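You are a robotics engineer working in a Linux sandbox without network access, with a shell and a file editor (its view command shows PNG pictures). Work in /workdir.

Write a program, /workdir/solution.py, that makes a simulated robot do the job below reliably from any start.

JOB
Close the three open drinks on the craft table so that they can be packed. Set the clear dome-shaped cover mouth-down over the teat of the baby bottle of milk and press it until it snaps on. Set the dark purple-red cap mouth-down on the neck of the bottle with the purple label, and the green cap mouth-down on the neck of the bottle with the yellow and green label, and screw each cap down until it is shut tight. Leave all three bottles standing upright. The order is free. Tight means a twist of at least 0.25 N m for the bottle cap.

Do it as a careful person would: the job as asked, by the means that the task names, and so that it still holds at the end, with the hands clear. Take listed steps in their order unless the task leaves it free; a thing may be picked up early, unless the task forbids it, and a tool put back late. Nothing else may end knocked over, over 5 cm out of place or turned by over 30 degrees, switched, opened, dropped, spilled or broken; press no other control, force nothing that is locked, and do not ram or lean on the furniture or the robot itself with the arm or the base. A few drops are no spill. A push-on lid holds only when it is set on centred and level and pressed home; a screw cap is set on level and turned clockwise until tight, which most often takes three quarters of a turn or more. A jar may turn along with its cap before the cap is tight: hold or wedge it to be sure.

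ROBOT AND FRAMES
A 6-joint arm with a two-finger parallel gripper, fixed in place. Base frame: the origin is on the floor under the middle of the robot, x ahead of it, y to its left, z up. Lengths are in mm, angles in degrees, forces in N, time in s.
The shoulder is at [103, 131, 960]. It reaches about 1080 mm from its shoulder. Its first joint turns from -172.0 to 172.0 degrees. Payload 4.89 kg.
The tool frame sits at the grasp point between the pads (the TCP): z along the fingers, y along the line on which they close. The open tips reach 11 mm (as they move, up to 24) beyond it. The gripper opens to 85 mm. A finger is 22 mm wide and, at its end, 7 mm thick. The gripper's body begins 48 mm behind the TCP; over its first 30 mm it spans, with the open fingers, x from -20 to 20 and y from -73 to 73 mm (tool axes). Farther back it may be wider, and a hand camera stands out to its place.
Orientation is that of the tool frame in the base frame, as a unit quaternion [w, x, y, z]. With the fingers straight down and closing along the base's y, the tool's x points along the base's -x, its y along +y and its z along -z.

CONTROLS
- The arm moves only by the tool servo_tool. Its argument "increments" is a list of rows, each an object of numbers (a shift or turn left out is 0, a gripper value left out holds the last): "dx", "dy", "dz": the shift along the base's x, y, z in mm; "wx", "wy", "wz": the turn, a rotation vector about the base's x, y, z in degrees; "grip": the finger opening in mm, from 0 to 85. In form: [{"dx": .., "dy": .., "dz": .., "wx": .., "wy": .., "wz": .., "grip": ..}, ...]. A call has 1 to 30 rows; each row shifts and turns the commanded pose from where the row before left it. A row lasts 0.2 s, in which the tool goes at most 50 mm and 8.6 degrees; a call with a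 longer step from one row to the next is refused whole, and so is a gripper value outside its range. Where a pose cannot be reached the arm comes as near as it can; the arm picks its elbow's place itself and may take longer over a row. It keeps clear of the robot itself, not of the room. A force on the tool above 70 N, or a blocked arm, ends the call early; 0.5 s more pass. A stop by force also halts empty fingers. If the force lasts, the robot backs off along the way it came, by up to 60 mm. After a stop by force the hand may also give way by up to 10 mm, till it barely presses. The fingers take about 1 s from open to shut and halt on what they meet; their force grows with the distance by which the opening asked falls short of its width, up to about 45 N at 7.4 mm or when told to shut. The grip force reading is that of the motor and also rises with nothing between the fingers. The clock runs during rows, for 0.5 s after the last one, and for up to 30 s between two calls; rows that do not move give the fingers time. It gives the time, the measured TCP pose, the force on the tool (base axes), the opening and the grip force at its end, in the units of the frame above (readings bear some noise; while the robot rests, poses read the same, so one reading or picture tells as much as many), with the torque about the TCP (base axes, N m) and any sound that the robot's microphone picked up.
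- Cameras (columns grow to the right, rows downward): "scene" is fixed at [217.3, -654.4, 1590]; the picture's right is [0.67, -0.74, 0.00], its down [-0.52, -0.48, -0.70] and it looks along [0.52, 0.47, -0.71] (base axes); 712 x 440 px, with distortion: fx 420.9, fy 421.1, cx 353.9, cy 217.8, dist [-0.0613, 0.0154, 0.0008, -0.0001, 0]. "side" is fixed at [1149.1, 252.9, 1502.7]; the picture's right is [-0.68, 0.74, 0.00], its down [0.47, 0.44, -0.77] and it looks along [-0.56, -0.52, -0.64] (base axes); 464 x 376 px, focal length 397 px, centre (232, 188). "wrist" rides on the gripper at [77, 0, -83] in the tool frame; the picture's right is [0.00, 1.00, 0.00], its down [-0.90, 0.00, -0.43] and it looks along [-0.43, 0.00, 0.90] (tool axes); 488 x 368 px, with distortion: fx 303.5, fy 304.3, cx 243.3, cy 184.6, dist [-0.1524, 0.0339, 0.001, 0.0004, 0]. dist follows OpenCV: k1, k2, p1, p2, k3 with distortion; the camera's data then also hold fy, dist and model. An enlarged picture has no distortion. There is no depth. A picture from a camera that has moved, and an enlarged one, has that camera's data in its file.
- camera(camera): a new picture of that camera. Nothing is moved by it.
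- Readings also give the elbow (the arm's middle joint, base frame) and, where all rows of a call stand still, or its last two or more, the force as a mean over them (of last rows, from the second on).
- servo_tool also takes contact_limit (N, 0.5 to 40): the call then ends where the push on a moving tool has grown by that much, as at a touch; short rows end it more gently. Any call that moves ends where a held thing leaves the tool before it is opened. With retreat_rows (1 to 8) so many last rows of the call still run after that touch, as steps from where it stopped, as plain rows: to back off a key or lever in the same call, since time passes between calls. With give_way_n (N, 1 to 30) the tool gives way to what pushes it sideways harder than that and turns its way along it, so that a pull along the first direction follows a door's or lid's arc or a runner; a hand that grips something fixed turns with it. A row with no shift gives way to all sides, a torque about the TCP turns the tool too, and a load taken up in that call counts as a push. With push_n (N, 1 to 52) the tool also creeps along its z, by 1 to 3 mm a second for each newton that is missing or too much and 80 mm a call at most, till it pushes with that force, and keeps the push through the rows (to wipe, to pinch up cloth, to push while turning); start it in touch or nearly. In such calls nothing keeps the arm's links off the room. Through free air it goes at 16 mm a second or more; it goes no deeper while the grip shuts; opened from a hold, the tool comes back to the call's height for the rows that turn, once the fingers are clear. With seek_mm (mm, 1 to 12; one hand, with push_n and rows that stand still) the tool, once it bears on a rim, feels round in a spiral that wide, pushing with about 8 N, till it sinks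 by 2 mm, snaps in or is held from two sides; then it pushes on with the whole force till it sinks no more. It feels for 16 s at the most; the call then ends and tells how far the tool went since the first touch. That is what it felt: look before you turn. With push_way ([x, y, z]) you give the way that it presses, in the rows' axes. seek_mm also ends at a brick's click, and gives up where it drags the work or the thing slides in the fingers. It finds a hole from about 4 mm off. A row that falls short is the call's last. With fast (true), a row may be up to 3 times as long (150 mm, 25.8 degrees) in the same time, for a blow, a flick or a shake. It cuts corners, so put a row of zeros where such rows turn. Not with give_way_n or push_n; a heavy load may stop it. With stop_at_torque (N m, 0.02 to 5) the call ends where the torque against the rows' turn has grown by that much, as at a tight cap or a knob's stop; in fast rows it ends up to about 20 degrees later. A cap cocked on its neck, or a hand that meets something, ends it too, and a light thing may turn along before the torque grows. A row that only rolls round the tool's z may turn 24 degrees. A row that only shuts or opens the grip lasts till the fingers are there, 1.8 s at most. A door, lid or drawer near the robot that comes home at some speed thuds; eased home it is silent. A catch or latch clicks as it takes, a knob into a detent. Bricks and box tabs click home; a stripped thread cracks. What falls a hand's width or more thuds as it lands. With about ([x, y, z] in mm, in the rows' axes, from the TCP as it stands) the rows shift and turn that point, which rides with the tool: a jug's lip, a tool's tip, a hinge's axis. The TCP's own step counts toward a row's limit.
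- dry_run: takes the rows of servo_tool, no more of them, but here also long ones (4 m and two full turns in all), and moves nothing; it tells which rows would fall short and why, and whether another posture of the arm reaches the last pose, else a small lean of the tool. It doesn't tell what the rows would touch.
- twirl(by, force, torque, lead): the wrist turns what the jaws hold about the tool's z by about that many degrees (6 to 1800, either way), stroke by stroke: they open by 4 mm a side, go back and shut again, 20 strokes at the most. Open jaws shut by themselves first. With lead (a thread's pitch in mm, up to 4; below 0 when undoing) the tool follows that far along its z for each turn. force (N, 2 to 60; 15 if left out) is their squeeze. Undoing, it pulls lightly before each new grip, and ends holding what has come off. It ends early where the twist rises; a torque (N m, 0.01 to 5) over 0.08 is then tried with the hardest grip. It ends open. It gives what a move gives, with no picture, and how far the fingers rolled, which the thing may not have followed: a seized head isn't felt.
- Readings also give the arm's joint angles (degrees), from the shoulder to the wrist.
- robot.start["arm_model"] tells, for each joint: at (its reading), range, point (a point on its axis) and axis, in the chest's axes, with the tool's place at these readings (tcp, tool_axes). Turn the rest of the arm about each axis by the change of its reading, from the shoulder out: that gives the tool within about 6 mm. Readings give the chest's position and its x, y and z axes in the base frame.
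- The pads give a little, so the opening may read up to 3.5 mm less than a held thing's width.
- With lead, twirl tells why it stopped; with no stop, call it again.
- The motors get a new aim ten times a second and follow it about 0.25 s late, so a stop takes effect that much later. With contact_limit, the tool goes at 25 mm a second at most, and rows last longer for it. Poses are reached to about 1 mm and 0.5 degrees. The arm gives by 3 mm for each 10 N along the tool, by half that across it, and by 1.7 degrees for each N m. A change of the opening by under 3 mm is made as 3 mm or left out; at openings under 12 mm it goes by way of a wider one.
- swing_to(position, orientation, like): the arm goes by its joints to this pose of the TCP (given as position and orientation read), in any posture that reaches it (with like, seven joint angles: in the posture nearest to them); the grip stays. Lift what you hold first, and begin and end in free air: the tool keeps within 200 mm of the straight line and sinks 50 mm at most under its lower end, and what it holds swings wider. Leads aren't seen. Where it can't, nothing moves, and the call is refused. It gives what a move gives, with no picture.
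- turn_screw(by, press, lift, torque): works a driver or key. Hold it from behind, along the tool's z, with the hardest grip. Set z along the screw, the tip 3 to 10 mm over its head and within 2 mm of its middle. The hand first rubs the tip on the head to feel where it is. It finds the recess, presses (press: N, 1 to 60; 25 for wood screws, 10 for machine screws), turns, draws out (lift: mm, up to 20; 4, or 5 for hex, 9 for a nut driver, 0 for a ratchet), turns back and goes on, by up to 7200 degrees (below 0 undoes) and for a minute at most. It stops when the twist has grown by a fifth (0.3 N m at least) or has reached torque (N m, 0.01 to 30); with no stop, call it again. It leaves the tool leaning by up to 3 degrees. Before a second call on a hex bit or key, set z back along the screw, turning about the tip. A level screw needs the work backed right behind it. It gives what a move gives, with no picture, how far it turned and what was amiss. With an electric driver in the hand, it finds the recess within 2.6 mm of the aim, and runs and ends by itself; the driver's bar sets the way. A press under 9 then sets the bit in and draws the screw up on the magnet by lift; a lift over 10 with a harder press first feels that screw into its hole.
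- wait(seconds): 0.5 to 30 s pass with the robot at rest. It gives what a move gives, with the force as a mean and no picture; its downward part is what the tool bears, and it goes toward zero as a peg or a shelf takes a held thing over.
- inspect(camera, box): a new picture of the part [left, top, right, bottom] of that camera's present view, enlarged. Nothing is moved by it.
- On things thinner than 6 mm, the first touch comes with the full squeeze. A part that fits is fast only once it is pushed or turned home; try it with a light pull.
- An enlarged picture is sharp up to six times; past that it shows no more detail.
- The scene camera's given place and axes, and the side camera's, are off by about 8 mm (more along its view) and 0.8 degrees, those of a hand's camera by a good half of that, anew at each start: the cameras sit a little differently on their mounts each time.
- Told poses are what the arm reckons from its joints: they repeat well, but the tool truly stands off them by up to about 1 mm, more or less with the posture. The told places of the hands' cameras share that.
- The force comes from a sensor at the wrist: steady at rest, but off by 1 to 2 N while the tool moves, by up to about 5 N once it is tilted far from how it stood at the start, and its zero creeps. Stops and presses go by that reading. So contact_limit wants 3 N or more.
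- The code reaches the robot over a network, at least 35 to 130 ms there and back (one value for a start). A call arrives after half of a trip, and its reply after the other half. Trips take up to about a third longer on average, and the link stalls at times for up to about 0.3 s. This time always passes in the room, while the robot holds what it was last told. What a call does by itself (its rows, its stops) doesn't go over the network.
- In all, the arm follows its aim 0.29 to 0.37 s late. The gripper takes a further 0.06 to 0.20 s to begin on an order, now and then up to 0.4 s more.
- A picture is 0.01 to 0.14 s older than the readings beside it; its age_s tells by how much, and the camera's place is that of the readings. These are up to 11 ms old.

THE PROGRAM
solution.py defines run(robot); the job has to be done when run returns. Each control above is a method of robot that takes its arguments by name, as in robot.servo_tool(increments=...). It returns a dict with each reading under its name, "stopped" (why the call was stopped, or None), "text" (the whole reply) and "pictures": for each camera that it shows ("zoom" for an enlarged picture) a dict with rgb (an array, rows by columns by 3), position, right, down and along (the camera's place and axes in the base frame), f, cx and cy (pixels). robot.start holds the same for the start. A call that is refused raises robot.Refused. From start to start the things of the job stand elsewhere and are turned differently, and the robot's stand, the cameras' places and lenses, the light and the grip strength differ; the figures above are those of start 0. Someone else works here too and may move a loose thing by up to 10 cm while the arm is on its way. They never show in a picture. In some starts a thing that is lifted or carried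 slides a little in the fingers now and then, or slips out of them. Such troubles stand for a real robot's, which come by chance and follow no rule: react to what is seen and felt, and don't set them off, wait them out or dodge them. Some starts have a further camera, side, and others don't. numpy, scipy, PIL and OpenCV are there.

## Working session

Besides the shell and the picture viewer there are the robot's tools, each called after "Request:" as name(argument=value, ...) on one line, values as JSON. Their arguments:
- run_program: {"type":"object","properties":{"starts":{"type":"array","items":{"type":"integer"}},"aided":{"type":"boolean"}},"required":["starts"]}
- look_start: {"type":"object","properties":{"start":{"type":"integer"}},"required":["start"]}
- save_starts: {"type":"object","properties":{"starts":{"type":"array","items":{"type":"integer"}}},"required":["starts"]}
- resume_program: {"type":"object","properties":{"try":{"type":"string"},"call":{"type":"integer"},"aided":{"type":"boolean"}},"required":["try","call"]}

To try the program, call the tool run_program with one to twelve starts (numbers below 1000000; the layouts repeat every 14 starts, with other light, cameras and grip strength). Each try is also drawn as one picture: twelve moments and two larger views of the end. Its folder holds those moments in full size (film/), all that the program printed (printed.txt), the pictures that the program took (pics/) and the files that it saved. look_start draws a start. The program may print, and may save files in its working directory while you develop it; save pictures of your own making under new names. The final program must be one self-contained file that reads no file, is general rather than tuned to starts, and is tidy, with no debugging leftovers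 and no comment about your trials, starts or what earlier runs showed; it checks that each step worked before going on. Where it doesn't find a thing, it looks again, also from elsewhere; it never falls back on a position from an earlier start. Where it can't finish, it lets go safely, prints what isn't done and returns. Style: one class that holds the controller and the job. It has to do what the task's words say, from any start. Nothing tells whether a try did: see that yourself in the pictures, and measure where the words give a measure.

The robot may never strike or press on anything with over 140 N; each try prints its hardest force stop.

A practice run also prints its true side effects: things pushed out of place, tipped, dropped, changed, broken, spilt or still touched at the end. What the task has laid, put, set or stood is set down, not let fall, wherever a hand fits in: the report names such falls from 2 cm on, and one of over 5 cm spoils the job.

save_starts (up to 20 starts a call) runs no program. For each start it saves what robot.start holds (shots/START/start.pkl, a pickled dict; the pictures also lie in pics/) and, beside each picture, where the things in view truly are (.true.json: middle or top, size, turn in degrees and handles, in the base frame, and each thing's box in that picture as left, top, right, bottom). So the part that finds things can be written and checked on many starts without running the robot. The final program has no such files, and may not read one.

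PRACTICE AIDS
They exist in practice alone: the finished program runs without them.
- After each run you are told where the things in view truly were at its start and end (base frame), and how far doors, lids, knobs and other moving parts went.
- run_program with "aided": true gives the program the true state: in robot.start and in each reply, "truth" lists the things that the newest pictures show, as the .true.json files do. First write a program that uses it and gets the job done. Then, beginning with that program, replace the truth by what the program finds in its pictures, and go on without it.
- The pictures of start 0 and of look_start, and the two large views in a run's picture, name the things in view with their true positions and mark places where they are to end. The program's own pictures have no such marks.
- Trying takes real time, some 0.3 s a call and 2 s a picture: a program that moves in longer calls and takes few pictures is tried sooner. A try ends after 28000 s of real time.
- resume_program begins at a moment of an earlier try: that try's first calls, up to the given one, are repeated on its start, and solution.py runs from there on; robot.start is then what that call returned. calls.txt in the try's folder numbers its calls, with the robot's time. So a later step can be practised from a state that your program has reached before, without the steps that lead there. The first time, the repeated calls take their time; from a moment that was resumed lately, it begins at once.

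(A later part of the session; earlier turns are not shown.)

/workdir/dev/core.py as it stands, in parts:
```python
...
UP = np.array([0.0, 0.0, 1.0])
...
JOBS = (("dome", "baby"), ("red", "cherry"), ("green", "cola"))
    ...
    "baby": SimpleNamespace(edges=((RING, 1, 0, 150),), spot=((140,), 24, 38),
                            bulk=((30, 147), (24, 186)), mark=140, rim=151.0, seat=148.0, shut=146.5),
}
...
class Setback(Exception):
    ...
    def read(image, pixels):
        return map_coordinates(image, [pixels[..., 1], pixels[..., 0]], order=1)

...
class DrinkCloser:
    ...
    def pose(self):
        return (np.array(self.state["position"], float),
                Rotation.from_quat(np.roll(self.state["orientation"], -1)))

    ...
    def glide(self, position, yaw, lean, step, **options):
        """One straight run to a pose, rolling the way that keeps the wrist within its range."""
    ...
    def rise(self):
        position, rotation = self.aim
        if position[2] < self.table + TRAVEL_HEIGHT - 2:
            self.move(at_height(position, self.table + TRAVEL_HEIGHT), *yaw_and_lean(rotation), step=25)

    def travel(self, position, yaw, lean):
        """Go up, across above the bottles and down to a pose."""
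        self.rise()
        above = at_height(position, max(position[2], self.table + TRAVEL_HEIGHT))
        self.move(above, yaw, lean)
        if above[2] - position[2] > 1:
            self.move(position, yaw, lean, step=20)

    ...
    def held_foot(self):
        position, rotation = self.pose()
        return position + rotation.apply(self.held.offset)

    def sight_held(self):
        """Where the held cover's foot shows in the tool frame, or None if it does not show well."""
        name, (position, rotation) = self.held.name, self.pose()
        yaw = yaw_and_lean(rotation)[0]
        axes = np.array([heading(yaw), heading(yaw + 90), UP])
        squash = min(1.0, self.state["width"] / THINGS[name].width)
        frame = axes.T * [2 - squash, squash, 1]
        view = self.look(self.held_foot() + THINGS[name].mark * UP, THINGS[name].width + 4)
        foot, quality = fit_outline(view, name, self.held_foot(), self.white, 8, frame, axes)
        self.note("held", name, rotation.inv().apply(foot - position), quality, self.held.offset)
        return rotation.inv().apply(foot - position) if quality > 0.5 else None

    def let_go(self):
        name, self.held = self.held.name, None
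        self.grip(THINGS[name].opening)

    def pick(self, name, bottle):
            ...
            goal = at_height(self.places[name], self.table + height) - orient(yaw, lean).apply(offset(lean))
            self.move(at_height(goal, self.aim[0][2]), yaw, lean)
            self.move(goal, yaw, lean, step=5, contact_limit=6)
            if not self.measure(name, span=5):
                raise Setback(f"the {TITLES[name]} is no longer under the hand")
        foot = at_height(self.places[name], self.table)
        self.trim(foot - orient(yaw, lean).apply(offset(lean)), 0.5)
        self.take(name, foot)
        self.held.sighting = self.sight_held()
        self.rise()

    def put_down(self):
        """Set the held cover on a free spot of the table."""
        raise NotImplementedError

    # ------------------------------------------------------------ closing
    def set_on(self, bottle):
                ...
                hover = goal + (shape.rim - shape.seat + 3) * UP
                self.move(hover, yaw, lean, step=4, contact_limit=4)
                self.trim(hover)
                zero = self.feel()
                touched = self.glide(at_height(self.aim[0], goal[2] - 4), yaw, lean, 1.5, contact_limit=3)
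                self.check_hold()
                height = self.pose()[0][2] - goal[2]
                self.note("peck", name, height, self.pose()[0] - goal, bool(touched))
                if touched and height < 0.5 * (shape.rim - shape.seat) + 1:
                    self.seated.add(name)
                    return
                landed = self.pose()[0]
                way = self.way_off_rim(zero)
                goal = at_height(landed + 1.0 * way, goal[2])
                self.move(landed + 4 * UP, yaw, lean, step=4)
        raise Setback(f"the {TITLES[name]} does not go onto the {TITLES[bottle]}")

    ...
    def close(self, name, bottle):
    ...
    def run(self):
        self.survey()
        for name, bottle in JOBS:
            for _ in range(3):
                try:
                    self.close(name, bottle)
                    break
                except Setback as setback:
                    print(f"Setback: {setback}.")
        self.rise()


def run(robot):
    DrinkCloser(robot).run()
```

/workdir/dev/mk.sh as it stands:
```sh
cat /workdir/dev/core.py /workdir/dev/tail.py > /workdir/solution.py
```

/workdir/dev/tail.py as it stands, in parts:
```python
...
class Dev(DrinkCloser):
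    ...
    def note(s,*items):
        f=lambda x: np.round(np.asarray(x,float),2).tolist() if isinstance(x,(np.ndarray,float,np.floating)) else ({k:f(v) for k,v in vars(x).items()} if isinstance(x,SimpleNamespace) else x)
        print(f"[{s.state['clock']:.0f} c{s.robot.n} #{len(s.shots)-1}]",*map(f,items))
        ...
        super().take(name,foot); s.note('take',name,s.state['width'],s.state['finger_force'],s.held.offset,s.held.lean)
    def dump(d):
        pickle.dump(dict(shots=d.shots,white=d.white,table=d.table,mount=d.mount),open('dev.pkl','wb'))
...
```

```bash
cd /workdir && cat runs/013_start4/printed.txt | cut -c1-220
```

```text
[9 c6 #0]    truth [('teat ring', [812.0, -8.0, 898.0], 0, [870.0, 926.0]), ('teat cover', [693.0, -127.0, 769.0], 0, [750.0, 789.0])]
[11 c8 #0] grip 46 46.3 0.1
[11 c9 #0]    truth [('teat ring', [812.0, -8.0, 898.0], 0, [870.0, 926.0]), ('teat cover', [693.0, -127.0, 769.0], 0, [750.0, 789.0])]
[14 c11 #0] grip 43 43.2 0.0
[14 c12 #0]    truth [('teat ring', [812.0, -8.0, 898.0], 0, [870.0, 926.0]), ('teat cover', [693.0, -127.0, 769.0], 0, [750.0, 789.0])]
[17 c14 #0] grip 40 40.8 1.3
[17 c15 #0]    truth [('teat ring', [812.0, -8.0, 898.0], 0, [870.0, 926.0]), ('teat cover', [693.0, -127.0, 769.0], 0, [750.0, 789.0])]
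[20 c17 #0] grip 37 38.7 6.5
[20 c18 #0]    truth [('teat ring', [812.0, -8.0, 898.0], 0, [870.0, 926.0]), ('teat cover', [693.0, -127.0, 769.0], 0, [750.0, 789.0])]
[22 c20 #0] grip 0 35.6 32.1
[22 c21 #0]    truth [('teat ring', [812.0, -8.0, 898.0], 0, [870.0, 926.0]), ('teat cover', [693.0, -126.0, 769.0], 0, [750.0, 789.0])]
[25 c23 #0] 61.9
[25 c24 #0]    truth [('teat ring', [812.0, -8.0, 898.0], 0, [870.0, 926.0]), ('teat cover', [693.0, -126.0, 769.0], 0, [750.0, 789.0])]
[28 c26 #0] grip 41.1 1.4
[31 c28 #0]    truth [('teat ring', [812.0, -8.0, 898.0], 0, [870.0, 926.0]), ('teat cover', [693.0, -126.0, 1007.0], 0, [988.0, 1027.0])]
[53 c45 #1] touch [0, 0] [0.2, -0.2, 146.7] 41.6 [-0.02, -0.57, 0.64, 0.04, 0.03, 0.0]
[53 c46 #1]    truth [('teat ring', [812.0, -8.0, 898.0], 0, [870.0, 926.0]), ('teat cover', [813.0, -8.0, 918.0], 0, [899.0, 937.0])]
[59 c51 #1]   push [0.8, -0.6, 143.4] 42.4 [-0.66, -0.33, 6.89, 0.0, 0.02, 0.01]
[59 c52 #1]    truth [('teat ring', [812.0, -8.0, 898.0], 0, [870.0, 926.0]), ('teat cover', [813.0, -8.0, 917.0], 0, [898.0, 936.0])]
[81 c68 #1] touch [2, 0] [1.5, 0.3, 143.6] 42.4 [-0.76, -0.29, 1.09, 0.02, -0.1, 0.02]
[81 c69 #1]    truth [('teat ring', [813.0, -7.0, 898.0], 0, [870.0, 926.0]), ('teat cover', [813.0, -7.0, 917.0], 0, [898.0, 936.0])]
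[88 c74 #1]   push [1.6, 0.0, 143.3] 42.4 [-1.25, -0.18, 6.2, -0.0, -0.08, 0.02]
[88 c75 #1]    truth [('teat ring', [813.0, -7.0, 898.0], 0, [870.0, 926.0]), ('teat cover', [814.0, -7.0, 917.0], 0, [898.0, 936.0])]
[110 c91 #1] touch [-2, 0] [-2.2, 0.6, 143.6] 42.4 [0.31, -0.5, 2.06, 0.02, -0.03, 0.02]
[110 c92 #1]    truth [('teat ring', [813.0, -7.0, 898.0], 0, [870.0, 926.0]), ('teat cover', [810.0, -7.0, 917.0], 0, [898.0, 937.0])]
[117 c97 #1]   push [-2.3, 0.4, 143.3] 42.4 [0.02, -0.35, 6.76, 0.02, -0.05, 0.02]
[117 c98 #1]    truth [('teat ring', [813.0, -7.0, 898.0], 0, [870.0, 926.0]), ('teat cover', [810.0, -7.0, 917.0], 0, [898.0, 936.0])]
[120 c100 #1] EVENT None stopped in row 5: the held thing left the tool; the commande [809.7, -6.8, 929.2] 41.1
[138 c114 #1] touch [0, 2] [-0.6, 1.1, 147.0] 41.6 [-0.55, -0.17, 0.48, -0.01, -0.06, 0.02]
[138 c115 #1]    truth [('teat ring', [813.0, -7.0, 898.0], 0, [870.0, 926.0]), ('teat cover', [813.0, -7.0, 918.0], 0, [899.0, 937.0])]
[144 c120 #1]   push [-0.3, 0.8, 144.6] 42.4 [-0.78, 0.04, 6.62, -0.04, -0.0, 0.02]
[144 c121 #1]    truth [('teat ring', [813.0, -7.0, 898.0], 0, [870.0, 926.0]), ('teat cover', [813.0, -7.0, 917.0], 0, [898.0, 936.0])]
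[167 c137 #1] touch [0, -2] [0.1, -2.0, 144.6] 42.4 [0.32, -0.55, 2.4, 0.06, 0.02, 0.02]
[167 c138 #1]    truth [('teat ring', [813.0, -7.0, 898.0], 0, [870.0, 926.0]), ('teat cover', [813.0, -10.0, 917.0], 0, [898.0, 936.0])]
[173 c143 #1]   push [0.3, -2.0, 144.1] 42.4 [0.0, -0.39, 6.48, 0.07, 0.06, 0.02]
[173 c144 #1]    truth [('teat ring', [813.0, -7.0, 898.0], 0, [870.0, 926.0]), ('teat cover', [814.0, -10.0, 917.0], 0, [898.0, 936.0])]
[195 c160 #1] touch [4, 0] [3.6, 0.4, 144.5] 42.4 [-0.67, 0.02, 1.0, 0.02, -0.02, 0.02]
[195 c161 #1]    truth [('teat ring', [814.0, -7.0, 898.0], 0, [870.0, 926.0]), ('teat cover', [817.0, -7.0, 917.0], 0, [898.0, 937.0])]
[202 c166 #1]   push [3.9, 0.3, 144.0] 42.4 [-1.46, 0.14, 7.44, 0.01, -0.02, 0.02]
[202 c167 #1]    truth [('teat ring', [814.0, -7.0, 898.0], 0, [870.0, 926.0]), ('teat cover', [817.0, -7.0, 917.0], 0, [898.0, 937.0])]
[220 c179 #1] touch [0, 4] [-0.2, 4.1, 144.0] 42.4 [-0.09, -0.19, 1.46, -0.08, -0.03, 0.02]
[220 c180 #1]    truth [('teat ring', [813.0, -7.0, 898.0], 0, [870.0, 926.0]), ('teat cover', [813.0, -4.0, 917.0], 0, [898.0, 937.0])]
[226 c185 #1]   push [0.1, 3.8, 143.5] 42.4 [-0.7, -0.06, 7.99, -0.07, -0.04, 0.02]
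[226 c186 #1]    truth [('teat ring', [813.0, -7.0, 898.0], 0, [870.0, 926.0]), ('teat cover', [814.0, -4.0, 917.0], 0, [898.0, 936.0])]
[248 c202 #1] touch [0, 0] [-0.1, -0.8, 143.8] 42.4 [0.32, 0.45, -0.08, -0.01, 0.02, 0.03]
[248 c203 #1]    truth [('teat ring', [813.0, -8.0, 898.0], 0, [870.0, 926.0]), ('teat cover', [813.0, -9.0, 917.0], 0, [898.0, 937.0])]
[255 c208 #1]   push [0.2, -0.6, 143.3] 42.9 [-0.01, 0.64, 7.17, -0.02, 0.05, 0.03]
[255 c209 #1]    truth [('teat ring', [813.0, -8.0, 898.0], 0, [870.0, 926.0]), ('teat cover', [814.0, -9.0, 917.0], 0, [898.0, 936.0])]
[268 c217 #1]   push 10 [0.0, -0.8, 142.3] 42.9 [0.38, 0.5, 7.94, -0.01, -0.01, 0.02]
[268 c218 #1]    truth [('teat ring', [813.0, -8.0, 898.0], 0, [870.0, 926.0]), ('teat cover', [813.0, -9.0, 917.0], 0, [898.0, 936.0])]
[275 c223 #1]   push 15 [0.1, -0.8, 140.5] 43.2 [0.07, -0.62, 15.87, -0.04, 0.08, 0.01]
[275 c224 #1]    truth [('teat ring', [813.0, -8.0, 898.0], 0, [870.0, 926.0]), ('teat cover', [813.0, -9.0, 917.0], 0, [898.0, 936.0])]
[281 c229 #1]   push 20 [0.5, -0.9, 140.5] 43.2 [-1.52, 0.09, 19.96, -0.01, 0.13, 0.02]
[281 c230 #1]    truth [('teat ring', [814.0, -8.0, 898.0], 0, [870.0, 926.0]), ('teat cover', [813.0, -9.0, 917.0], 0, [898.0, 936.0])]
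[288 c235 #1]   push 25 [0.5, -1.0, 140.5] 43.2 [-0.58, 0.52, 25.33, 0.0, 0.13, 0.01]
[288 c236 #1]    truth [('teat ring', [814.0, -8.0, 898.0], 0, [870.0, 926.0]), ('teat cover', [814.0, -9.0, 917.0], 0, [897.0, 936.0])]
[294 c241 #1]   push 30 [0.6, -0.8, 140.4] 43.2 [-1.02, -0.81, 29.12, -0.05, 0.16, 0.01]
[294 c242 #1]    truth [('teat ring', [814.0, -8.0, 898.0], 0, [870.0, 926.0]), ('teat cover', [814.0, -9.0, 917.0], 0, [897.0, 936.0])]
[301 c247 #1]    truth [('teat ring', [814.0, -8.0, 898.0], 0, [870.0, 926.0]), ('teat cover', [814.0, -8.0, 917.0], 0, [898.0, 936.0])]
```

```bash
cd /workdir && python - <<'E'
import re
s=open('dev/core.py').read()
s=s.replace('''        frame = axes.T * [2 - squash, squash, 1]''','''        frame = axes.T * [1, squash, 1]''')
s=s.replace('''        raise NotImplementedError
''','''        name, home = self.held.name, self.held.home
        self.travel(home.position + 12 * UP, home.yaw, home.lean)
        self.glide(home.position - 4 * UP, home.yaw, home.lean, 2, contact_limit=3)
        self.places[name] = self.held_foot()[:2]
        self.let_go()
        self.rise()
''')
s=s.replace('''        self.held.sighting = self.sight_held()
''','''        self.held.home = SimpleNamespace(position=self.pose()[0], yaw=yaw, lean=lean)
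        self.held.sighting = self.sight_held()
''')
s=s.replace('''                if touched and height < 0.5 * (shape.rim - shape.seat) + 1:''','''                if touched and (name == "dome" or height < 0.5 * (shape.rim - shape.seat) + 1):''')
s=s.replace("rim=151.0","rim=154.0")
s=s.replace('''        for name, bottle in JOBS:
            for _ in range(3):
                try:
                    self.close(name, bottle)
                    break
                except Setback as setback:
                    print(f"Setback: {setback}.")
''','''        for name, bottle in JOBS:
            for _ in range(3):
                try:
                    self.close(name, bottle)
                    break
                except Setback as setback:
                    print(f"Setback: {setback}.")
                    if self.held and name not in self.seated:
                        self.put_down()
            if self.held:
                self.let_go()
''')
open('dev/core.py','w').write(s)
t=open('dev/tail.py').read()
t=t.replace('''    def dump(d):''','''    def sight_held(s):
        r=super().sight_held()
        p,R=s.pose()
        for t in s.robot.truth or []:
            if ('cap' in t['name'] or 'cover' in t['name']) and np.linalg.norm(np.array(t['centre'])-p)<50:
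                s.note('   in-hand truth',R.inv().apply(np.array(t['centre'])-p),t.get('tilt'))
        return r
    def dump(d):''')
open('dev/tail.py','w').write(t)
E
sh dev/mk.sh
```

```text
(no output)
```

Request:
run_program(starts=[4,0,7,1], aided=true)

```text
start 4: the program ran to its end; ended at 2409 s after 1610 calls; force stops 0; side effects: soda was pushed out of place; picture: runs/014_start4/film.png
truly, at the start (base frame, mm): teat ring middle [812.0, -8.0, 898.0], turned 161.0 degrees; cherry soda bottle middle [658.0, -278.0, 856.0], turned 10.0 degrees; cola bottle middle [636.0, -494.0, 856.0], turned -96.0 degrees; bottle cap middle [552.0, -268.0, 758.0], turned -45.0 degrees
truly, at the end (base frame, mm): teat ring middle [812.0, -7.0, 898.0], turned 161.0 degrees; cherry soda bottle middle [563.0, -224.0, 856.0], turned 174.0 degrees; cola bottle middle [636.0, -494.0, 856.0], turned -96.0 degrees; bottle cap middle [563.0, -224.0, 957.0], turned -139.0 degrees; bottle cap middle [498.0, -440.0, 766.0], turned 77.0 degrees
truly, parts that move: sunglasses right arm turns from 0 (shut) to 76 (open) degrees: -0 at the start, -0 to -0 on the way, -0 at the end
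n [410.29, -409.36, 750.06] 0.9
[2237 c1517 #107] measure green [410.58, -409.63, 750.06] 1.0
[2241 c1520 #108] measure green [410.53, -409.71, 750.06] 0.92
[2248 c1526 #108] take green 31.2 33.6 [0.63, -0.0, 26.94] 0.0
[2248 c1527 #109] held green [1.07, 0.66, 26.1] 0.98 [0.63, -0.0, 26.94]
[2248 c1527 #109]    in-hand truth [0.17, 0.14, 18.0] 0
[2255 c1529 #109] EVENT thud stopped in row 11: the held thing left the tool; the command [506.5, -445.7, 1025.6] 0.0
Setback: the green cap slipped out of the fingers.
[2258 c1531 #110] measure cola [636.16, -493.69, 750.06] 0.97
[2263 c1535 #111] measure cherry [563.04, -223.66, 948.06] 1.0
[2266 c1537 #112] measure cola [636.17, -493.39, 750.06] 0.97
[2266 c1537 #112] stance green {'position': [506.5, -445.7, 777.24], 'yaw': -57.21, 'lean': 0, 'gap': 52.85, 'merit': 14.0}
[2268 c1539 #113] measure green [500.75, -441.03, 750.06] 0.28
[2281 c1545 #116] stance green {'position': [498.5, -437.7, 777.24], 'yaw': -57.44, 'lean': 0, 'gap': 62.14, 'merit': 14.0}
[2285 c1547 #117] measure green [500.69, -441.17, 750.06] 0.28
[2299 c1554 #120] stance green {'position': [498.5, -437.7, 777.24], 'yaw': -57.44, 'lean': 0, 'gap': 62.14, 'merit': 14.0}
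[2303 c1556 #121] measure green [497.57, -440.38, 750.06] 0.29
[2316 c1562 #124] stance green {'position': [498.5, -437.7, 777.24], 'yaw': -57.44, 'lean': 0, 'gap': 62.14, 'merit': 14.0}
[2320 c1564 #125] measure green [497.47, -440.2, 750.06] 0.28
Setback: the green cap does not show clearly.
[2337 c1572 #129] measure cola [636.23, -493.23, 750.06] 0.97
[2341 c1576 #130] measure cherry [563.12, -223.85, 948.06] 1.0
[2344 c1578 #131] measure cola [636.04, -493.56, 750.06] 0.97
[2344 c1578 #131] stance green {'position': [498.5, -437.7, 777.24], 'yaw': -57.44, 'lean': 0, 'gap': 62.04, 'merit': 14.0}
[2346 c1580 #132] measure green [500.87, -441.19, 750.06] 0.26
[2359 c1586 #135] stance green {'position': [498.5, -437.7, 777.24], 'yaw': -57.44, 'lean': 0, 'gap': 62.04, 'merit': 14.0}
[2363 c1588 #136] measure green [497.93, -440.5, 750.06] 0.28
[2376 c1594 #139] stance green {'position': [498.5, -437.7, 777.24], 'yaw': -57.44, 'lean': 0, 'gap': 62.04, 'merit': 14.0}
[2380 c1596 #140] measure green [500.77, -441.17, 750.06] 0.24
[2392 c1602 #143] stance green {'position': [498.5, -437.7, 777.24], 'yaw': -57.44, 'lean': 0, 'gap': 62.04, 'merit': 14.0}
[2397 c1604 #144] measure green [497.65, -440.65, 750.06] 0.3
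Setback: the green cap does not show clearly.
RESULT ['dome'] 2409.4

start 0: the program ran to its end; ended at 1197 s after 831 calls; force stops 0; side effects: none; picture: runs/014_start0/film.png
truly, at the start (base frame, mm): teat ring middle [955.0, -64.0, 898.0], turned -115.0 degrees; cherry soda bottle middle [856.0, -280.0, 856.0], turned 19.0 degrees; cola bottle middle [693.0, -490.0, 856.0], turned 36.0 degrees
truly, at the end (base frame, mm): teat ring middle [955.0, -64.0, 898.0], turned -115.0 degrees; cherry soda bottle middle [846.0, -288.0, 856.0], turned 152.0 degrees; cola bottle middle [690.0, -490.0, 856.0], turned -4.0 degrees; bottle cap middle [690.0, -490.0, 956.0], turned 11.0 degrees; bottle cap middle [846.0, -288.0, 957.0], turned -165.0 degrees; flip-spout lid middle [901.0, -828.0, 971.0], turned -23.0 degrees; frosted water bottle middle [899.0, -839.0, 861.0], turned -23.0 degrees
truly, parts that move: sunglasses right arm turns from 0 (shut) to 76 (open) degrees: -0 at the start, -0 to -0 on the way, -0 at the end
91.7, -488.6, 976.1] [0.35, 1.13, 17.99] 0.04 31.1 None None
[1082 c755 #71] turn 40 18 [692.2, -489.0, 975.8] [1.15, 0.33, 15.59] 0.04 31.1 None None
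[1085 c756 #71] turn 40 18 [692.7, -490.6, 975.0] [1.45, -0.57, 16.59] -0.01 31.1 None None
[1088 c757 #71] turn 10.0 18 [692.6, -490.9, 974.7] [-0.25, -0.17, 18.59] -0.02 31.1 None None
[1107 c766 #72] regrip [690.82, -490.51, 948.35] 1.0
[1109 c768 #73] regrip [690.85, -490.72, 948.35] 1.0
[1122 c779 #73] take green 31.1 44.4 [-0.14, -0.0, 27.55] 0.0
[1126 c781 #73] turn 40 18 [690.3, -490.8, 975.4] [-1.85, 0.72, 17.6] 0.0 31.1 None None
[1128 c782 #73] turn 40 18 [690.2, -490.0, 975.2] [-0.05, -0.18, 1.1] -0.01 31.1 stopped in row 7: the torque grew by the amount as None
[1139 c789 #74] regrip [691.11, -490.8, 947.65] 1.0
[1142 c791 #75] regrip [690.76, -490.9, 947.65] 1.0
[1151 c799 #75] take green 31.1 44.7 [0.17, 0.0, 26.85] 0.0
[1153 c800 #75] turn 0 20 [691.0, -490.7, 974.3] [-0.21, 2.1, 19.37] -0.01 31.1 None None
[1154 c801 #75] turn 0 32 [691.1, -490.8, 974.2] [-1.21, 2.6, 32.37] 0.08 31.1 None None
[1156 c802 #75] turn 0 42 [690.9, -490.5, 974.1] [-0.11, 1.5, 40.47] 0.05 31.1 None None
[1158 c803 #75] turn 0 42 [691.0, -490.5, 974.1] [-0.41, 1.3, 41.07] -0.06 31.1 None None
[1160 c804 #75] turn 5 42 [691.0, -490.6, 974.1] [-1.31, 1.2, 42.17] 0.19 31.1 None None
[1161 c805 #75] turn 5 42 [690.4, -490.2, 974.0] [0.69, -1.3, 42.27] 0.17 31.1 None None
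[1163 c806 #75] turn 5 42 [690.6, -490.3, 973.8] [-2.01, -0.3, 42.37] 0.24 31.1 None None
[1165 c807 #75] turn 5 42 [690.3, -490.5, 973.8] [0.29, -0.1, 41.47] 0.18 31.1 None None
[1166 c808 #75] turn 5 42 [690.4, -490.5, 973.7] [-1.41, -0.7, 41.77] 0.23 31.1 None None
[1168 c809 #75] turn 5 42 [690.2, -490.1, 973.6] [-2.21, 0.7, 41.67] 0.23 31.1 None None
[1170 c810 #75] turn 5 42 [690.1, -490.1, 973.4] [-0.31, -1.0, 41.37] 0.16 31.1 None None
[1171 c811 #75] turn 5 42 [690.1, -490.5, 973.4] [0.19, -1.5, 41.57] 0.3 31.1 None None
[1175 c814 #75] twist 0.31
[1176 c815 #75] turn 5 42 [689.7, -491.1, 973.6] [-0.81, -0.8, 39.77] 0.34 31.1 None None
[1180 c818 #75] twist 0.24
[1181 c819 #75] turn 5 42 [689.5, -490.6, 973.7] [-1.31, 0.09, 40.27] 0.26 31.1 None None
[1183 c820 #75] turn 5 42 [689.5, -490.9, 973.6] [-0.01, -1.3, 41.87] 0.27 31.1 None None
[1186 c823 #75] twist 0.3
[1188 c824 #75] turn 5 42 [689.6, -491.1, 973.5] [-2.01, 0.5, 40.67] 0.33 31.1 None None
[1191 c827 #75] twist 0.22
The green cap is tight: 0.31 N m.
RESULT ['dome', 'green'] 1197.2

start 7: the program ran to its end; ended at 2426 s after 1587 calls; force stops 0; side effects: none; picture: runs/014_start7/film.png
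truly, at the start (base frame, mm): teat ring middle [926.0, -142.0, 898.0], turned 18.0 degrees; cherry soda bottle middle [687.0, -289.0, 856.0], turned -137.0 degrees; cola bottle middle [448.0, -506.0, 856.0], turned 46.0 degrees
truly, at the end (base frame, mm): teat ring middle [926.0, -142.0, 898.0], turned 18.0 degrees; cherry soda bottle middle [674.0, -322.0, 856.0], turned 9.0 degrees; cola bottle middle [423.0, -521.0, 856.0], turned 37.0 degrees; bottle cap middle [423.0, -521.0, 957.0], turned 35.0 degrees; bottle cap middle [674.0, -322.0, 957.0], turned -155.0 degrees
truly, parts that move: sunglasses right arm turns from 0 (shut) to 76 (open) degrees: -0 at the start, -0 to -0 on the way, -0 at the end
c1511 #120] twist 0.13
[2319 c1512 #120] turn 5 42 [431.1, -517.4, 949.6] [0.64, 0.24, 42.92] 0.28 32.8 None None
[2322 c1515 #120] twist 0.14
[2334 c1523 #121] regrip [429.53, -518.36, 948.01] 1.0
[2337 c1525 #122] regrip [429.81, -518.11, 948.01] 1.0
[2346 c1532 #122] take green 31.2 29.2 [-0.02, -0.0, 26.98] 0.0
[2348 c1533 #122] turn 0 20 [429.3, -518.1, 974.7] [-2.24, 1.88, 20.64] 0.09 31.2 None None
[2349 c1534 #122] turn 0 32 [429.3, -518.0, 974.5] [-2.54, 1.98, 30.84] 0.03 31.2 None None
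[2351 c1535 #122] turn 0 42 [429.0, -518.5, 970.1] [-1.04, 3.28, 38.24] 0.11 30.8 None None
[2353 c1536 #122] turn 0 42 [429.1, -518.1, 965.8] [-1.24, 0.48, 38.24] 0.06 30.8 None None
[2355 c1537 #122] turn 5 42 [429.0, -518.1, 960.0] [-2.04, -0.22, 38.04] 0.12 30.8 None None
[2356 c1538 #122] turn 5 42 [429.5, -518.7, 958.4] [1.56, 1.18, 44.04] 0.17 30.8 None None
[2358 c1539 #122] turn 5 42 [429.4, -518.9, 958.1] [0.46, -3.02, 41.04] 0.2 31.2 None None
[2360 c1540 #122] turn 5 42 [429.8, -519.3, 956.9] [0.96, -2.32, 40.64] 0.17 31.2 None None
[2362 c1541 #122] turn 5 42 [430.2, -519.9, 956.0] [1.56, -3.12, 39.94] 0.17 31.2 None None
[2363 c1542 #122] turn 5 42 [430.3, -520.2, 954.8] [2.16, -0.42, 41.04] 0.11 31.6 None None
[2365 c1543 #122] turn 5 42 [431.1, -520.6, 953.1] [1.66, -0.62, 42.04] -0.08 31.6 None None
[2367 c1544 #122] turn 5 42 [431.9, -520.5, 951.3] [2.86, -0.12, 42.44] 0.06 31.6 None None
[2369 c1545 #122] turn 5 42 [431.4, -521.8, 950.7] [1.16, -3.02, 41.44] 0.14 32.0 None None
[2370 c1546 #122] turn 5 42 [430.9, -523.0, 950.1] [-2.44, -4.12, 42.64] 0.15 32.0 None None
[2372 c1547 #122] turn 5 42 [429.9, -523.5, 949.4] [-2.34, -4.82, 42.24] 0.19 32.4 None None
[2374 c1548 #122] turn 5 42 [429.3, -524.3, 948.4] [-4.44, -2.62, 42.94] 0.15 32.8 None None
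Setback: the green cap does not get tight.
[2386 c1556 #123] regrip [422.35, -521.07, 952.01] 0.62
[2389 c1558 #124] regrip [422.01, -521.43, 952.01] 0.49
Setback: the green cap does not show on its bottle.
[2394 c1562 #125] regrip [422.51, -520.88, 952.01] 0.63
[2396 c1564 #126] regrip [422.32, -521.47, 952.01] 0.51
[2410 c1575 #126] take green 31.6 29.0 [-0.18, -0.0, 27.29] 0.0
[2413 c1577 #126] turn 40 18 [422.8, -523.1, 979.3] [0.04, -0.08, 1.66] -0.04 31.6 stopped in row 2: the torque grew by the amount as None
[2422 c1584 #127] regrip [423.46, -522.36, 952.11] 0.57
[2425 c1586 #128] regrip [423.77, -524.7, 952.11] 0.47
Setback: the green cap does not show on its bottle.
RESULT ['dome'] 2426.3

start 1: the program ran to its end; ended at 4106 s after 2861 calls; force stops 0; side effects: soda was pushed out of place; cola was pushed out of place; picture: runs/014_start1/film.png
truly, at the start (base frame, mm): teat ring middle [816.0, -34.0, 898.0], turned -170.0 degrees; cherry soda bottle middle [517.0, -378.0, 856.0], turned -128.0 degrees; cola bottle middle [668.0, -334.0, 856.0], turned -146.0 degrees; bottle cap middle [587.0, -304.0, 758.0], turned -45.0 degrees; teat cover middle [728.0, -162.0, 769.0], turned -45.0 degrees
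truly, at the end (base frame, mm): teat ring middle [816.0, -33.0, 898.0], turned -170.0 degrees; cherry soda bottle middle [433.0, -353.0, 856.0], turned 56.0 degrees; cola bottle middle [563.0, -390.0, 856.0], turned 91.0 degrees; bottle cap middle [563.0, -390.0, 956.0], turned -76.0 degrees; bottle cap middle [433.0, -353.0, 957.0], turned -20.0 degrees; teat cover middle [816.0, -33.0, 916.0], turned -35.0 degrees
truly, parts that move: sunglasses right arm turns from 0 (shut) to 76 (open) degrees: -0 at the start, -0 to -0 on the way, -0 at the end
16
[4018 c2797 #198] turn 5 42 [567.0, -388.1, 960.4] [-0.22, -1.62, 40.75] 0.25 31.2 None None
[4020 c2798 #198] turn 5 42 [566.9, -388.2, 960.6] [-1.02, -1.32, 42.35] 0.26 31.2 None None
[4022 c2799 #198] turn 5 42 [566.7, -388.6, 960.5] [-0.42, -1.02, 42.15] 0.24 31.2 None None
[4023 c2800 #198] turn 5 42 [566.5, -388.4, 960.4] [-0.12, 0.98, 40.15] 0.17 31.2 None None
[4025 c2801 #198] turn 5 42 [566.7, -388.4, 959.8] [-0.12, -0.42, 42.65] 0.06 31.2 None None
[4026 c2802 #198] turn 5 42 [567.2, -389.1, 958.8] [2.68, -1.22, 40.65] 0.06 31.2 None None
[4028 c2803 #198] turn 5 42 [566.9, -388.6, 959.0] [-0.12, -1.02, 42.05] 0.13 31.2 None None
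[4038 c2810 #199] regrip [564.27, -389.48, 947.99] 1.0
[4041 c2812 #200] regrip [564.23, -389.45, 947.99] 1.0
[4053 c2823 #200] take green 31.2 35.1 [0.19, -0.0, 26.61] 0.0
[4055 c2824 #200] turn 0 20 [564.2, -389.7, 974.5] [0.2, 2.9, 20.96] 0.03 31.2 None None
[4057 c2825 #200] turn 0 32 [564.2, -389.5, 974.4] [0.1, 2.2, 30.96] -0.13 31.2 None None
[4058 c2826 #200] turn 0 42 [564.3, -389.6, 973.5] [-0.6, 2.4, 40.17] -0.01 31.2 None None
[4060 c2827 #200] turn 0 42 [564.4, -389.4, 973.0] [-1.1, 0.7, 40.76] 0.01 30.7 None None
[4062 c2828 #200] turn 5 42 [564.4, -389.5, 971.3] [0.5, 0.8, 39.86] 0.27 30.7 None None
[4065 c2831 #200] twist 0.2
[4066 c2832 #200] turn 5 42 [564.7, -389.8, 969.8] [0.9, 0.9, 41.26] 0.3 31.2 None None
[4070 c2835 #200] twist 0.18
[4071 c2836 #200] turn 5 42 [564.6, -389.7, 967.6] [1.3, -1.4, 40.67] 0.26 31.2 None None
[4073 c2837 #200] turn 5 42 [565.2, -389.8, 965.6] [-0.7, 0.7, 40.17] 0.23 31.2 None None
[4075 c2838 #200] turn 5 42 [565.3, -389.8, 962.1] [-1.2, 0.7, 40.67] 0.1 31.2 None None
[4076 c2839 #200] turn 5 42 [565.1, -389.9, 960.0] [1.1, 0.8, 41.07] 0.15 31.2 None None
[4078 c2840 #200] turn 5 42 [565.1, -389.0, 959.5] [0.3, 1.6, 40.17] 0.19 31.2 None None
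[4080 c2841 #200] turn 5 42 [565.3, -389.4, 959.4] [0.7, -1.3, 42.36] 0.27 30.7 None None
[4083 c2844 #200] twist 0.15
[4084 c2845 #200] turn 5 42 [565.0, -389.7, 959.5] [-2.31, -0.7, 42.26] 0.31 30.7 None None
[4088 c2848 #200] twist 0.16
[4089 c2849 #200] turn 5 42 [564.7, -389.6, 959.5] [-2.7, -0.8, 39.76] 0.3 30.7 None None
[4093 c2852 #200] twist 0.17
[4094 c2853 #200] turn 5 42 [564.5, -390.2, 959.3] [0.5, -1.0, 42.36] 0.22 30.7 None None
[4096 c2854 #200] turn 5 42 [564.4, -390.5, 959.3] [-0.7, 0.5, 39.86] 0.34 30.7 None None
[4099 c2857 #200] twist 0.18
Setback: the green cap does not get tight.
RESULT ['dome'] 4105.7
```

```bash
cd /workdir && for s in 4 0 7 1; do echo == $s; grep -v " turn \| twist \|measure\|regrip\|stance" runs/014_start$s/printed.txt | cut -c1-170 | head -42; done
```

```text
== 4
[31 c22 #10] survey [640.18, -67.93] [3.7, 1.37, -12.77, -0.3, 0.19, -0.16] 750.06 [0.08, -0.04] {'baby': [804.0, -8.0], 'cherry': [656.0, -276.0], 'cola': [628.0, -488.0
[87 c48 #17] take dome 35.9 30.0 [-0.24, 0.0, 27.04] 0.0
[87 c49 #18] held dome [0.5, 0.21, 26.04] 0.7 [-0.24, 0.0, 27.04]
[87 c49 #18]    in-hand truth [0.39, 0.41, 7.1] 1
[94 c54 #20] held dome [1.38, 0.27, 27.41] 0.69 [-0.24, 0.0, 27.04]
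[94 c54 #20]    in-hand truth [-0.08, -0.56, 9.2] 1
[110 c65 #20] peck dome 1.3 [-0.06, -0.22, 1.3] True
[113 c66 #20] EVENT snap None [812.0, -7.5, 925.3] 40.8
[113 c66 #20] press 12 [812.0, -7.5, 925.3] [-2.1, -1.7, 12.3] snap
[155 c95 #27] take red 31.2 33.7 [0.63, -0.0, 27.84] 0.0
[155 c96 #28] held red [0.94, 0.72, 27.39] 1.0 [0.63, -0.0, 27.84]
[155 c96 #28]    in-hand truth [0.38, -0.25, 18.9] 0
[164 c100 #30] held red [-0.82, 0.13, 26.89] 1.0 [0.63, -0.0, 27.84]
[164 c100 #30]    in-hand truth [-0.3, -0.38, 19.3] 0
[183 c112 #30] peck red -0.3 [0.04, -0.07, -0.3] True
[205 c131 #32] take red 31.7 33.6 [-0.47, -0.0, 27.24] 0.0
[258 c158 #34] take red 31.2 33.5 [0.18, -0.0, 26.34] 0.0
[293 c182 #36] take red 31.7 34.0 [0.56, -0.0, 26.64] 0.0
[355 c225 #38] take red 31.7 34.1 [0.25, 0.0, 27.64] 0.0
[412 c264 #40] take red 31.7 33.9 [0.18, -0.0, 26.84] 0.0
[469 c303 #42] take red 31.2 33.2 [-0.07, -0.0, 26.24] 0.0
[524 c339 #44] take red 31.7 34.1 [0.26, 0.0, 26.44] 0.0
[581 c378 #46] take red 31.7 33.6 [-0.35, -0.0, 26.44] 0.0
[638 c417 #48] take red 31.7 33.7 [0.25, -0.0, 26.23] 0.0
[700 c459 #50] take red 31.2 34.1 [-0.1, 0.0, 26.14] 0.0
[757 c498 #52] take red 31.7 33.6 [0.15, -0.0, 26.33] 0.0
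[817 c540 #54] take red 31.2 33.8 [-0.19, -0.0, 26.64] 0.0
Setback: the purple-red cap does not get tight.
[881 c585 #56] take red 31.2 33.1 [0.29, 0.0, 26.64] 0.0
[910 c608 #58] take red 31.7 33.4 [0.07, -0.0, 27.04] 0.0
[964 c644 #60] take red 31.2 33.7 [0.16, -0.0, 26.64] 0.0
[1021 c683 #62] take red 31.7 34.0 [-0.07, 0.0, 26.64] 0.0
[1096 c738 #64] take red 31.7 34.0 [-0.03, -0.0, 26.74] 0.0
[1152 c776 #66] take red 31.7 34.1 [-0.03, -0.0, 26.44] 0.0
[1213 c818 #68] take red 31.2 34.3 [-0.23, 0.0, 26.84] 0.0
[1267 c854 #70] take red 31.2 33.3 [0.1, 0.0, 27.84] 0.0
[1327 c896 #72] take red 31.7 33.7 [0.24, -0.0, 26.53] 0.0
[1388 c938 #74] take red 31.2 33.8 [0.07, 0.0, 26.34] 0.0
[1444 c976 #76] take red 31.7 33.4 [0.09, -0.0, 26.13] 0.0
[1498 c1012 #78] take red 31.7 34.2 [0.2, 0.0, 26.84] 0.0
Setback: the purple-red cap does not get tight.
[1555 c1051 #80] take red 31.2 34.1 [0.54, -0.0, 26.43] 0.0
== 0
[30 c23 #10] survey [725.08, -202.84] [2.18, 0.5, 1.19, 0.06, -0.08, 0.22] 749.65 [0.08, -0.13] {'baby': [945.0, -67.0], 'cherry': [845.0, -275.0], 'cola': [689.0, -479.0
[87 c51 #17] take dome 35.3 40.9 [1.58, 0.0, 28.72] 8.0
[87 c52 #18] held dome [0.96, -1.18, 29.16] 0.62 [1.58, 0.0, 28.72]
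[87 c52 #18]    in-hand truth [-1.59, -0.06, 9.63] 1
[94 c57 #20] held dome [1.17, 0.73, 29.08] 0.64 [1.58, 0.0, 28.72]
[94 c57 #20]    in-hand truth [-2.51, 0.57, 9.85] 1
[110 c68 #20] peck dome -0.01 [-0.68, 0.28, -0.01] True
[113 c69 #20] EVENT snap None [952.4, -63.8, 924.8] 41.2
[113 c69 #20] press 12 [952.4, -63.8, 924.8] [-1.9, 1.1, 11.8] snap
[155 c98 #27] take red 31.1 44.5 [-0.57, 0.0, 28.15] 0.0
[155 c99 #28] held red [0.09, -0.25, 27.29] 0.98 [-0.57, 0.0, 28.15]
[155 c99 #28]    in-hand truth [-0.49, 0.57, 18.8] 0
[165 c104 #30] held red [0.69, 0.2, 27.26] 1.0 [-0.57, 0.0, 28.15]
[165 c104 #30]    in-hand truth [-0.14, -0.62, 19.3] 0
[182 c115 #30] peck red -0.5 [0.53, 0.33, -0.5] True
[204 c134 #32] take red 31.7 44.6 [-0.27, 0.0, 27.35] 0.0
[261 c166 #34] take red 31.1 44.5 [-0.83, -0.0, 27.45] 0.0
[296 c190 #36] take red 31.7 44.9 [0.24, -0.0, 26.25] 0.0
[359 c236 #38] take red 31.1 45.0 [0.09, 0.0, 27.45] 0.0
[439 c297 #40] take red 31.1 45.0 [0.67, 0.0, 27.15] 0.0
[503 c343 #42] take red 31.7 44.5 [-0.33, 0.0, 27.75] 0.0
[560 c383 #44] take red 31.1 45.6 [-0.45, -0.0, 27.45] 0.0
[620 c426 #46] take red 31.1 44.5 [0.54, 0.0, 27.25] 0.0
[679 c468 #48] take red 31.7 44.9 [-0.03, -0.0, 27.45] 0.0
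[749 c520 #50] take red 31.1 44.9 [0.41, -0.0, 27.05] 0.0
[804 c558 #52] take red 31.1 45.0 [0.04, 0.0, 26.85] 0.0
[869 c606 #54] take red 31.7 45.0 [-0.49, -0.0, 26.45] 0.0
Setback: the purple-red cap does not get tight.
Setback: the purple-red cap does not show on its bottle.
[928 c648 #58] take red 31.7 44.6 [-0.58, -0.0, 27.05] 0.0
Setback: the purple-red cap does not show on its bottle.
[981 c684 #66] take green 31.7 44.5 [-0.21, 0.0, 26.95] 0.0
[981 c685 #67] held green [1.03, 0.06, 25.94] 0.96 [-0.21, 0.0, 26.95]
[981 c685 #67]    in-hand truth [0.77, 0.82, 17.59] 0
[990 c689 #69] held green [1.6, 0.24, 26.59] 1.0 [-0.21, 0.0, 26.95]
[990 c689 #69]    in-hand truth [0.45, -0.28, 17.7] 0
[1005 c700 #69] peck green 9.9 [0.62, 0.08, 9.9] True
[1014 c706 #69] way [-12.7, 9.0, 0.0] 9.29
[1022 c713 #69] peck green 9.9 [0.22, -0.18, 9.9] True
[1031 c719 #69] way [-4.96, 9.08, 0.0] 9.0
[1043 c728 #69] peck green -0.2 [-0.12, 0.02, -0.2] True
[1065 c747 #71] take green 31.1 44.7 [-0.73, -0.0, 26.85] 0.0
== 7
[30 c22 #10] survey [746.1, -213.02] [6.69, -3.13, -1.36, -0.47, -0.22, 0.13] 750.01 [0.07, -0.08] {'baby': [918.0, -145.0], 'cherry': [690.0, -281.0], 'cola': [450.0, -4
[84 c45 #16] take dome 35.6 28.4 [1.96, -0.0, 29.6] 8.0
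[84 c46 #17] held dome [2.08, 1.41, 29.49] 0.66 [1.96, -0.0, 29.6]
[84 c46 #17]    in-hand truth [-1.16, -0.26, 10.87] 0
[90 c51 #19] held dome [2.43, 1.17, 29.47] 0.62 [1.96, -0.0, 29.6]
[90 c51 #19]    in-hand truth [-1.11, -0.59, 10.77] 0
[107 c62 #19] peck dome -0.3 [-0.16, -0.2, -0.3] True
[110 c63 #19] EVENT snap None [923.6, -141.3, 926.0] 40.8
[110 c63 #19] press 12 [923.6, -141.3, 926.0] [-2.0, 0.4, 12.1] snap
[149 c88 #24] take red 31.2 29.0 [3.8, -0.0, 31.1] 24.0
[149 c89 #25] held red [3.83, 0.46, 31.05] 1.0 [3.8, -0.0, 31.1]
[149 c89 #25]    in-hand truth [-0.4, 0.09, 23.13] 0
[210 c120 #39] held red [4.58, -1.01, 31.19] 1.0 [3.8, -0.0, 31.1]
[210 c120 #39]    in-hand truth [0.62, 0.07, 22.96] 0
[226 c131 #39] peck red 10.03 [0.29, 0.1, 10.03] True
[236 c137 #39] way [-16.53, 0.18, 0.0] 10.54
[252 c149 #39] peck red -0.17 [-0.4, -0.01, -0.17] True
[276 c168 #41] take red 31.6 28.5 [-0.04, 0.0, 26.99] 0.0
[336 c199 #43] take red 31.2 28.7 [0.75, 0.0, 26.99] 0.0
[368 c221 #45] take red 31.6 28.7 [0.15, -0.0, 27.48] 0.0
[425 c258 #47] take red 31.2 28.9 [0.27, -0.0, 26.38] 0.0
[479 c293 #49] take red 31.2 28.4 [-0.09, 0.0, 26.09] 0.0
[536 c330 #51] take red 31.2 28.7 [-0.14, 0.0, 27.49] 0.0
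[592 c367 #53] take red 31.2 28.7 [0.07, 0.0, 27.08] 0.0
[649 c404 #55] take red 31.2 29.1 [-0.54, -0.0, 26.78] 0.0
[705 c441 #57] take red 31.2 28.9 [-0.28, -0.0, 27.59] 0.0
[757 c474 #59] take red 31.2 29.0 [0.3, -0.0, 27.78] 0.0
[812 c510 #61] take red 31.6 28.7 [0.01, 0.0, 27.59] 0.0
[868 c546 #63] take red 31.2 28.5 [0.16, 0.0, 27.28] 0.0
Setback: the purple-red cap does not get tight.
Setback: the purple-red cap does not show on its bottle.
[927 c585 #67] take red 31.6 28.9 [-0.05, 0.0, 26.49] 0.0
[953 c606 #69] take red 31.6 29.0 [0.21, -0.0, 26.68] 0.0
[1008 c642 #71] take red 31.2 28.8 [0.86, -0.0, 25.18] 0.0
[1065 c679 #73] take red 31.6 28.6 [0.57, -0.0, 27.39] 0.0
[1120 c715 #75] take red 31.2 29.1 [-0.51, 0.0, 26.09] 0.0
[1175 c751 #77] take red 31.2 29.1 [0.66, 0.0, 26.58] 0.0
[1230 c787 #79] take red 31.2 28.4 [-0.21, 0.0, 27.39] 0.0
[1285 c823 #81] take red 31.6 28.2 [0.46, -0.0, 26.99] 0.0
[1340 c859 #83] take red 31.6 28.7 [-0.75, 0.0, 26.49] 0.0
[1395 c895 #85] take red 31.2 29.4 [-0.1, -0.0, 25.99] 0.0
[1451 c932 #87] take red 31.2 28.6 [-0.57, 0.0, 26.79] 0.0
== 1
[33 c24 #10] survey [698.81, -33.22] [4.14, 3.02, -3.47, 0.01, 0.22, 0.4] 749.99 [-0.0, -0.01] {'baby': [811.0, -29.0], 'cherry': [519.0, -365.0], 'cola': [671.0, -333.0]
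[89 c50 #17] take dome 36.0 31.2 [-0.48, 0.0, 27.0] 0.0
[89 c51 #18] held dome [0.54, 0.78, 25.67] 0.7 [-0.48, 0.0, 27.0]
[89 c51 #18]    in-hand truth [-0.37, -0.48, 8.0] 0
[90 c52 #18] EVENT None stopped in row 5: the held thing left the tool; the commande [728.6, -161.4, 876.1] 10.8
Setback: the clear cover slipped out of the fingers.
[130 c77 #24] take dome 36.0 30.6 [-0.16, 0.0, 27.01] 0.0
[130 c78 #25] held dome [0.39, 0.37, 25.89] 0.72 [-0.16, 0.0, 27.01]
[130 c78 #25]    in-hand truth [-0.57, 0.17, 8.0] 0
[136 c83 #27] held dome [5.6, 3.2, 25.64] 0.35 [-0.16, 0.0, 27.01]
[136 c83 #27]    in-hand truth [0.21, 0.37, 20.5] 0
Setback: the hand met something on its way.
[192 c117 #33] take dome 36.0 31.6 [0.41, 0.0, 26.8] 0.0
[192 c118 #34] held dome [1.43, 1.7, 26.1] 0.55 [0.41, 0.0, 26.8]
[192 c118 #34]    in-hand truth [0.58, -0.43, 7.8] 0
[198 c123 #36] held dome [2.31, 0.42, 28.16] 0.66 [0.41, 0.0, 26.8]
[198 c123 #36]    in-hand truth [0.23, -0.36, 10.3] 0
[214 c134 #36] peck dome 2.8 [0.6, -0.46, 2.8] True
[216 c135 #36] EVENT snap None [817.5, -32.5, 926.5] 40.8
[216 c135 #36] press 12 [817.5, -32.5, 926.5] [-0.6, -1.5, 9.4] snap
[258 c162 #43] take red 31.7 34.4 [-0.49, 0.0, 27.3] 0.0
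[258 c163 #44] held red [0.21, -0.26, 26.6] 0.96 [-0.49, 0.0, 27.3]
[258 c163 #44]    in-hand truth [-0.23, -0.55, 18.3] 0
[272 c169 #46] held red [-2.61, 0.34, 25.67] 1.0 [-0.49, 0.0, 27.3]
[272 c169 #46]    in-hand truth [-0.69, -0.12, 17.6] 4
[287 c180 #46] peck red 7.9 [0.01, 0.1, 7.9] True
[295 c186 #46] way [-14.8, 43.67, 0.0] 4.17
[310 c197 #46] peck red -1.7 [0.82, 0.65, -1.7] True
[331 c216 #48] take red 31.2 35.3 [-0.21, 0.0, 27.51] 0.0
[386 c247 #50] take red 31.2 35.3 [-0.43, 0.0, 26.5] 0.0
[418 c268 #52] take red 31.2 35.2 [-0.22, 0.0, 26.7] 0.0
[471 c305 #54] take red 31.7 35.0 [0.16, 0.0, 27.61] 0.0
[522 c341 #56] take red 31.2 35.2 [0.57, 0.0, 26.1] 0.0
[574 c377 #58] take red 31.7 35.3 [-0.44, -0.0, 26.31] 0.0
[621 c409 #60] take red 31.7 35.0 [0.07, -0.0, 26.01] 0.0
[670 c442 #62] take red 31.2 34.3 [0.06, -0.0, 26.71] 0.0
[720 c476 #64] take red 31.7 34.9 [-0.06, -0.0, 27.71] 0.0
[770 c510 #66] take red 31.7 35.0 [-0.21, -0.0, 27.21] 0.0
[821 c546 #68] take red 31.2 35.2 [0.34, -0.0, 26.3] 0.0
[873 c582 #70] take red 31.2 34.9 [0.73, -0.0, 26.7] 0.0
Setback: the purple-red cap does not get tight.
[925 c618 #72] take red 31.2 34.8 [0.23, 0.0, 26.21] 0.0
```

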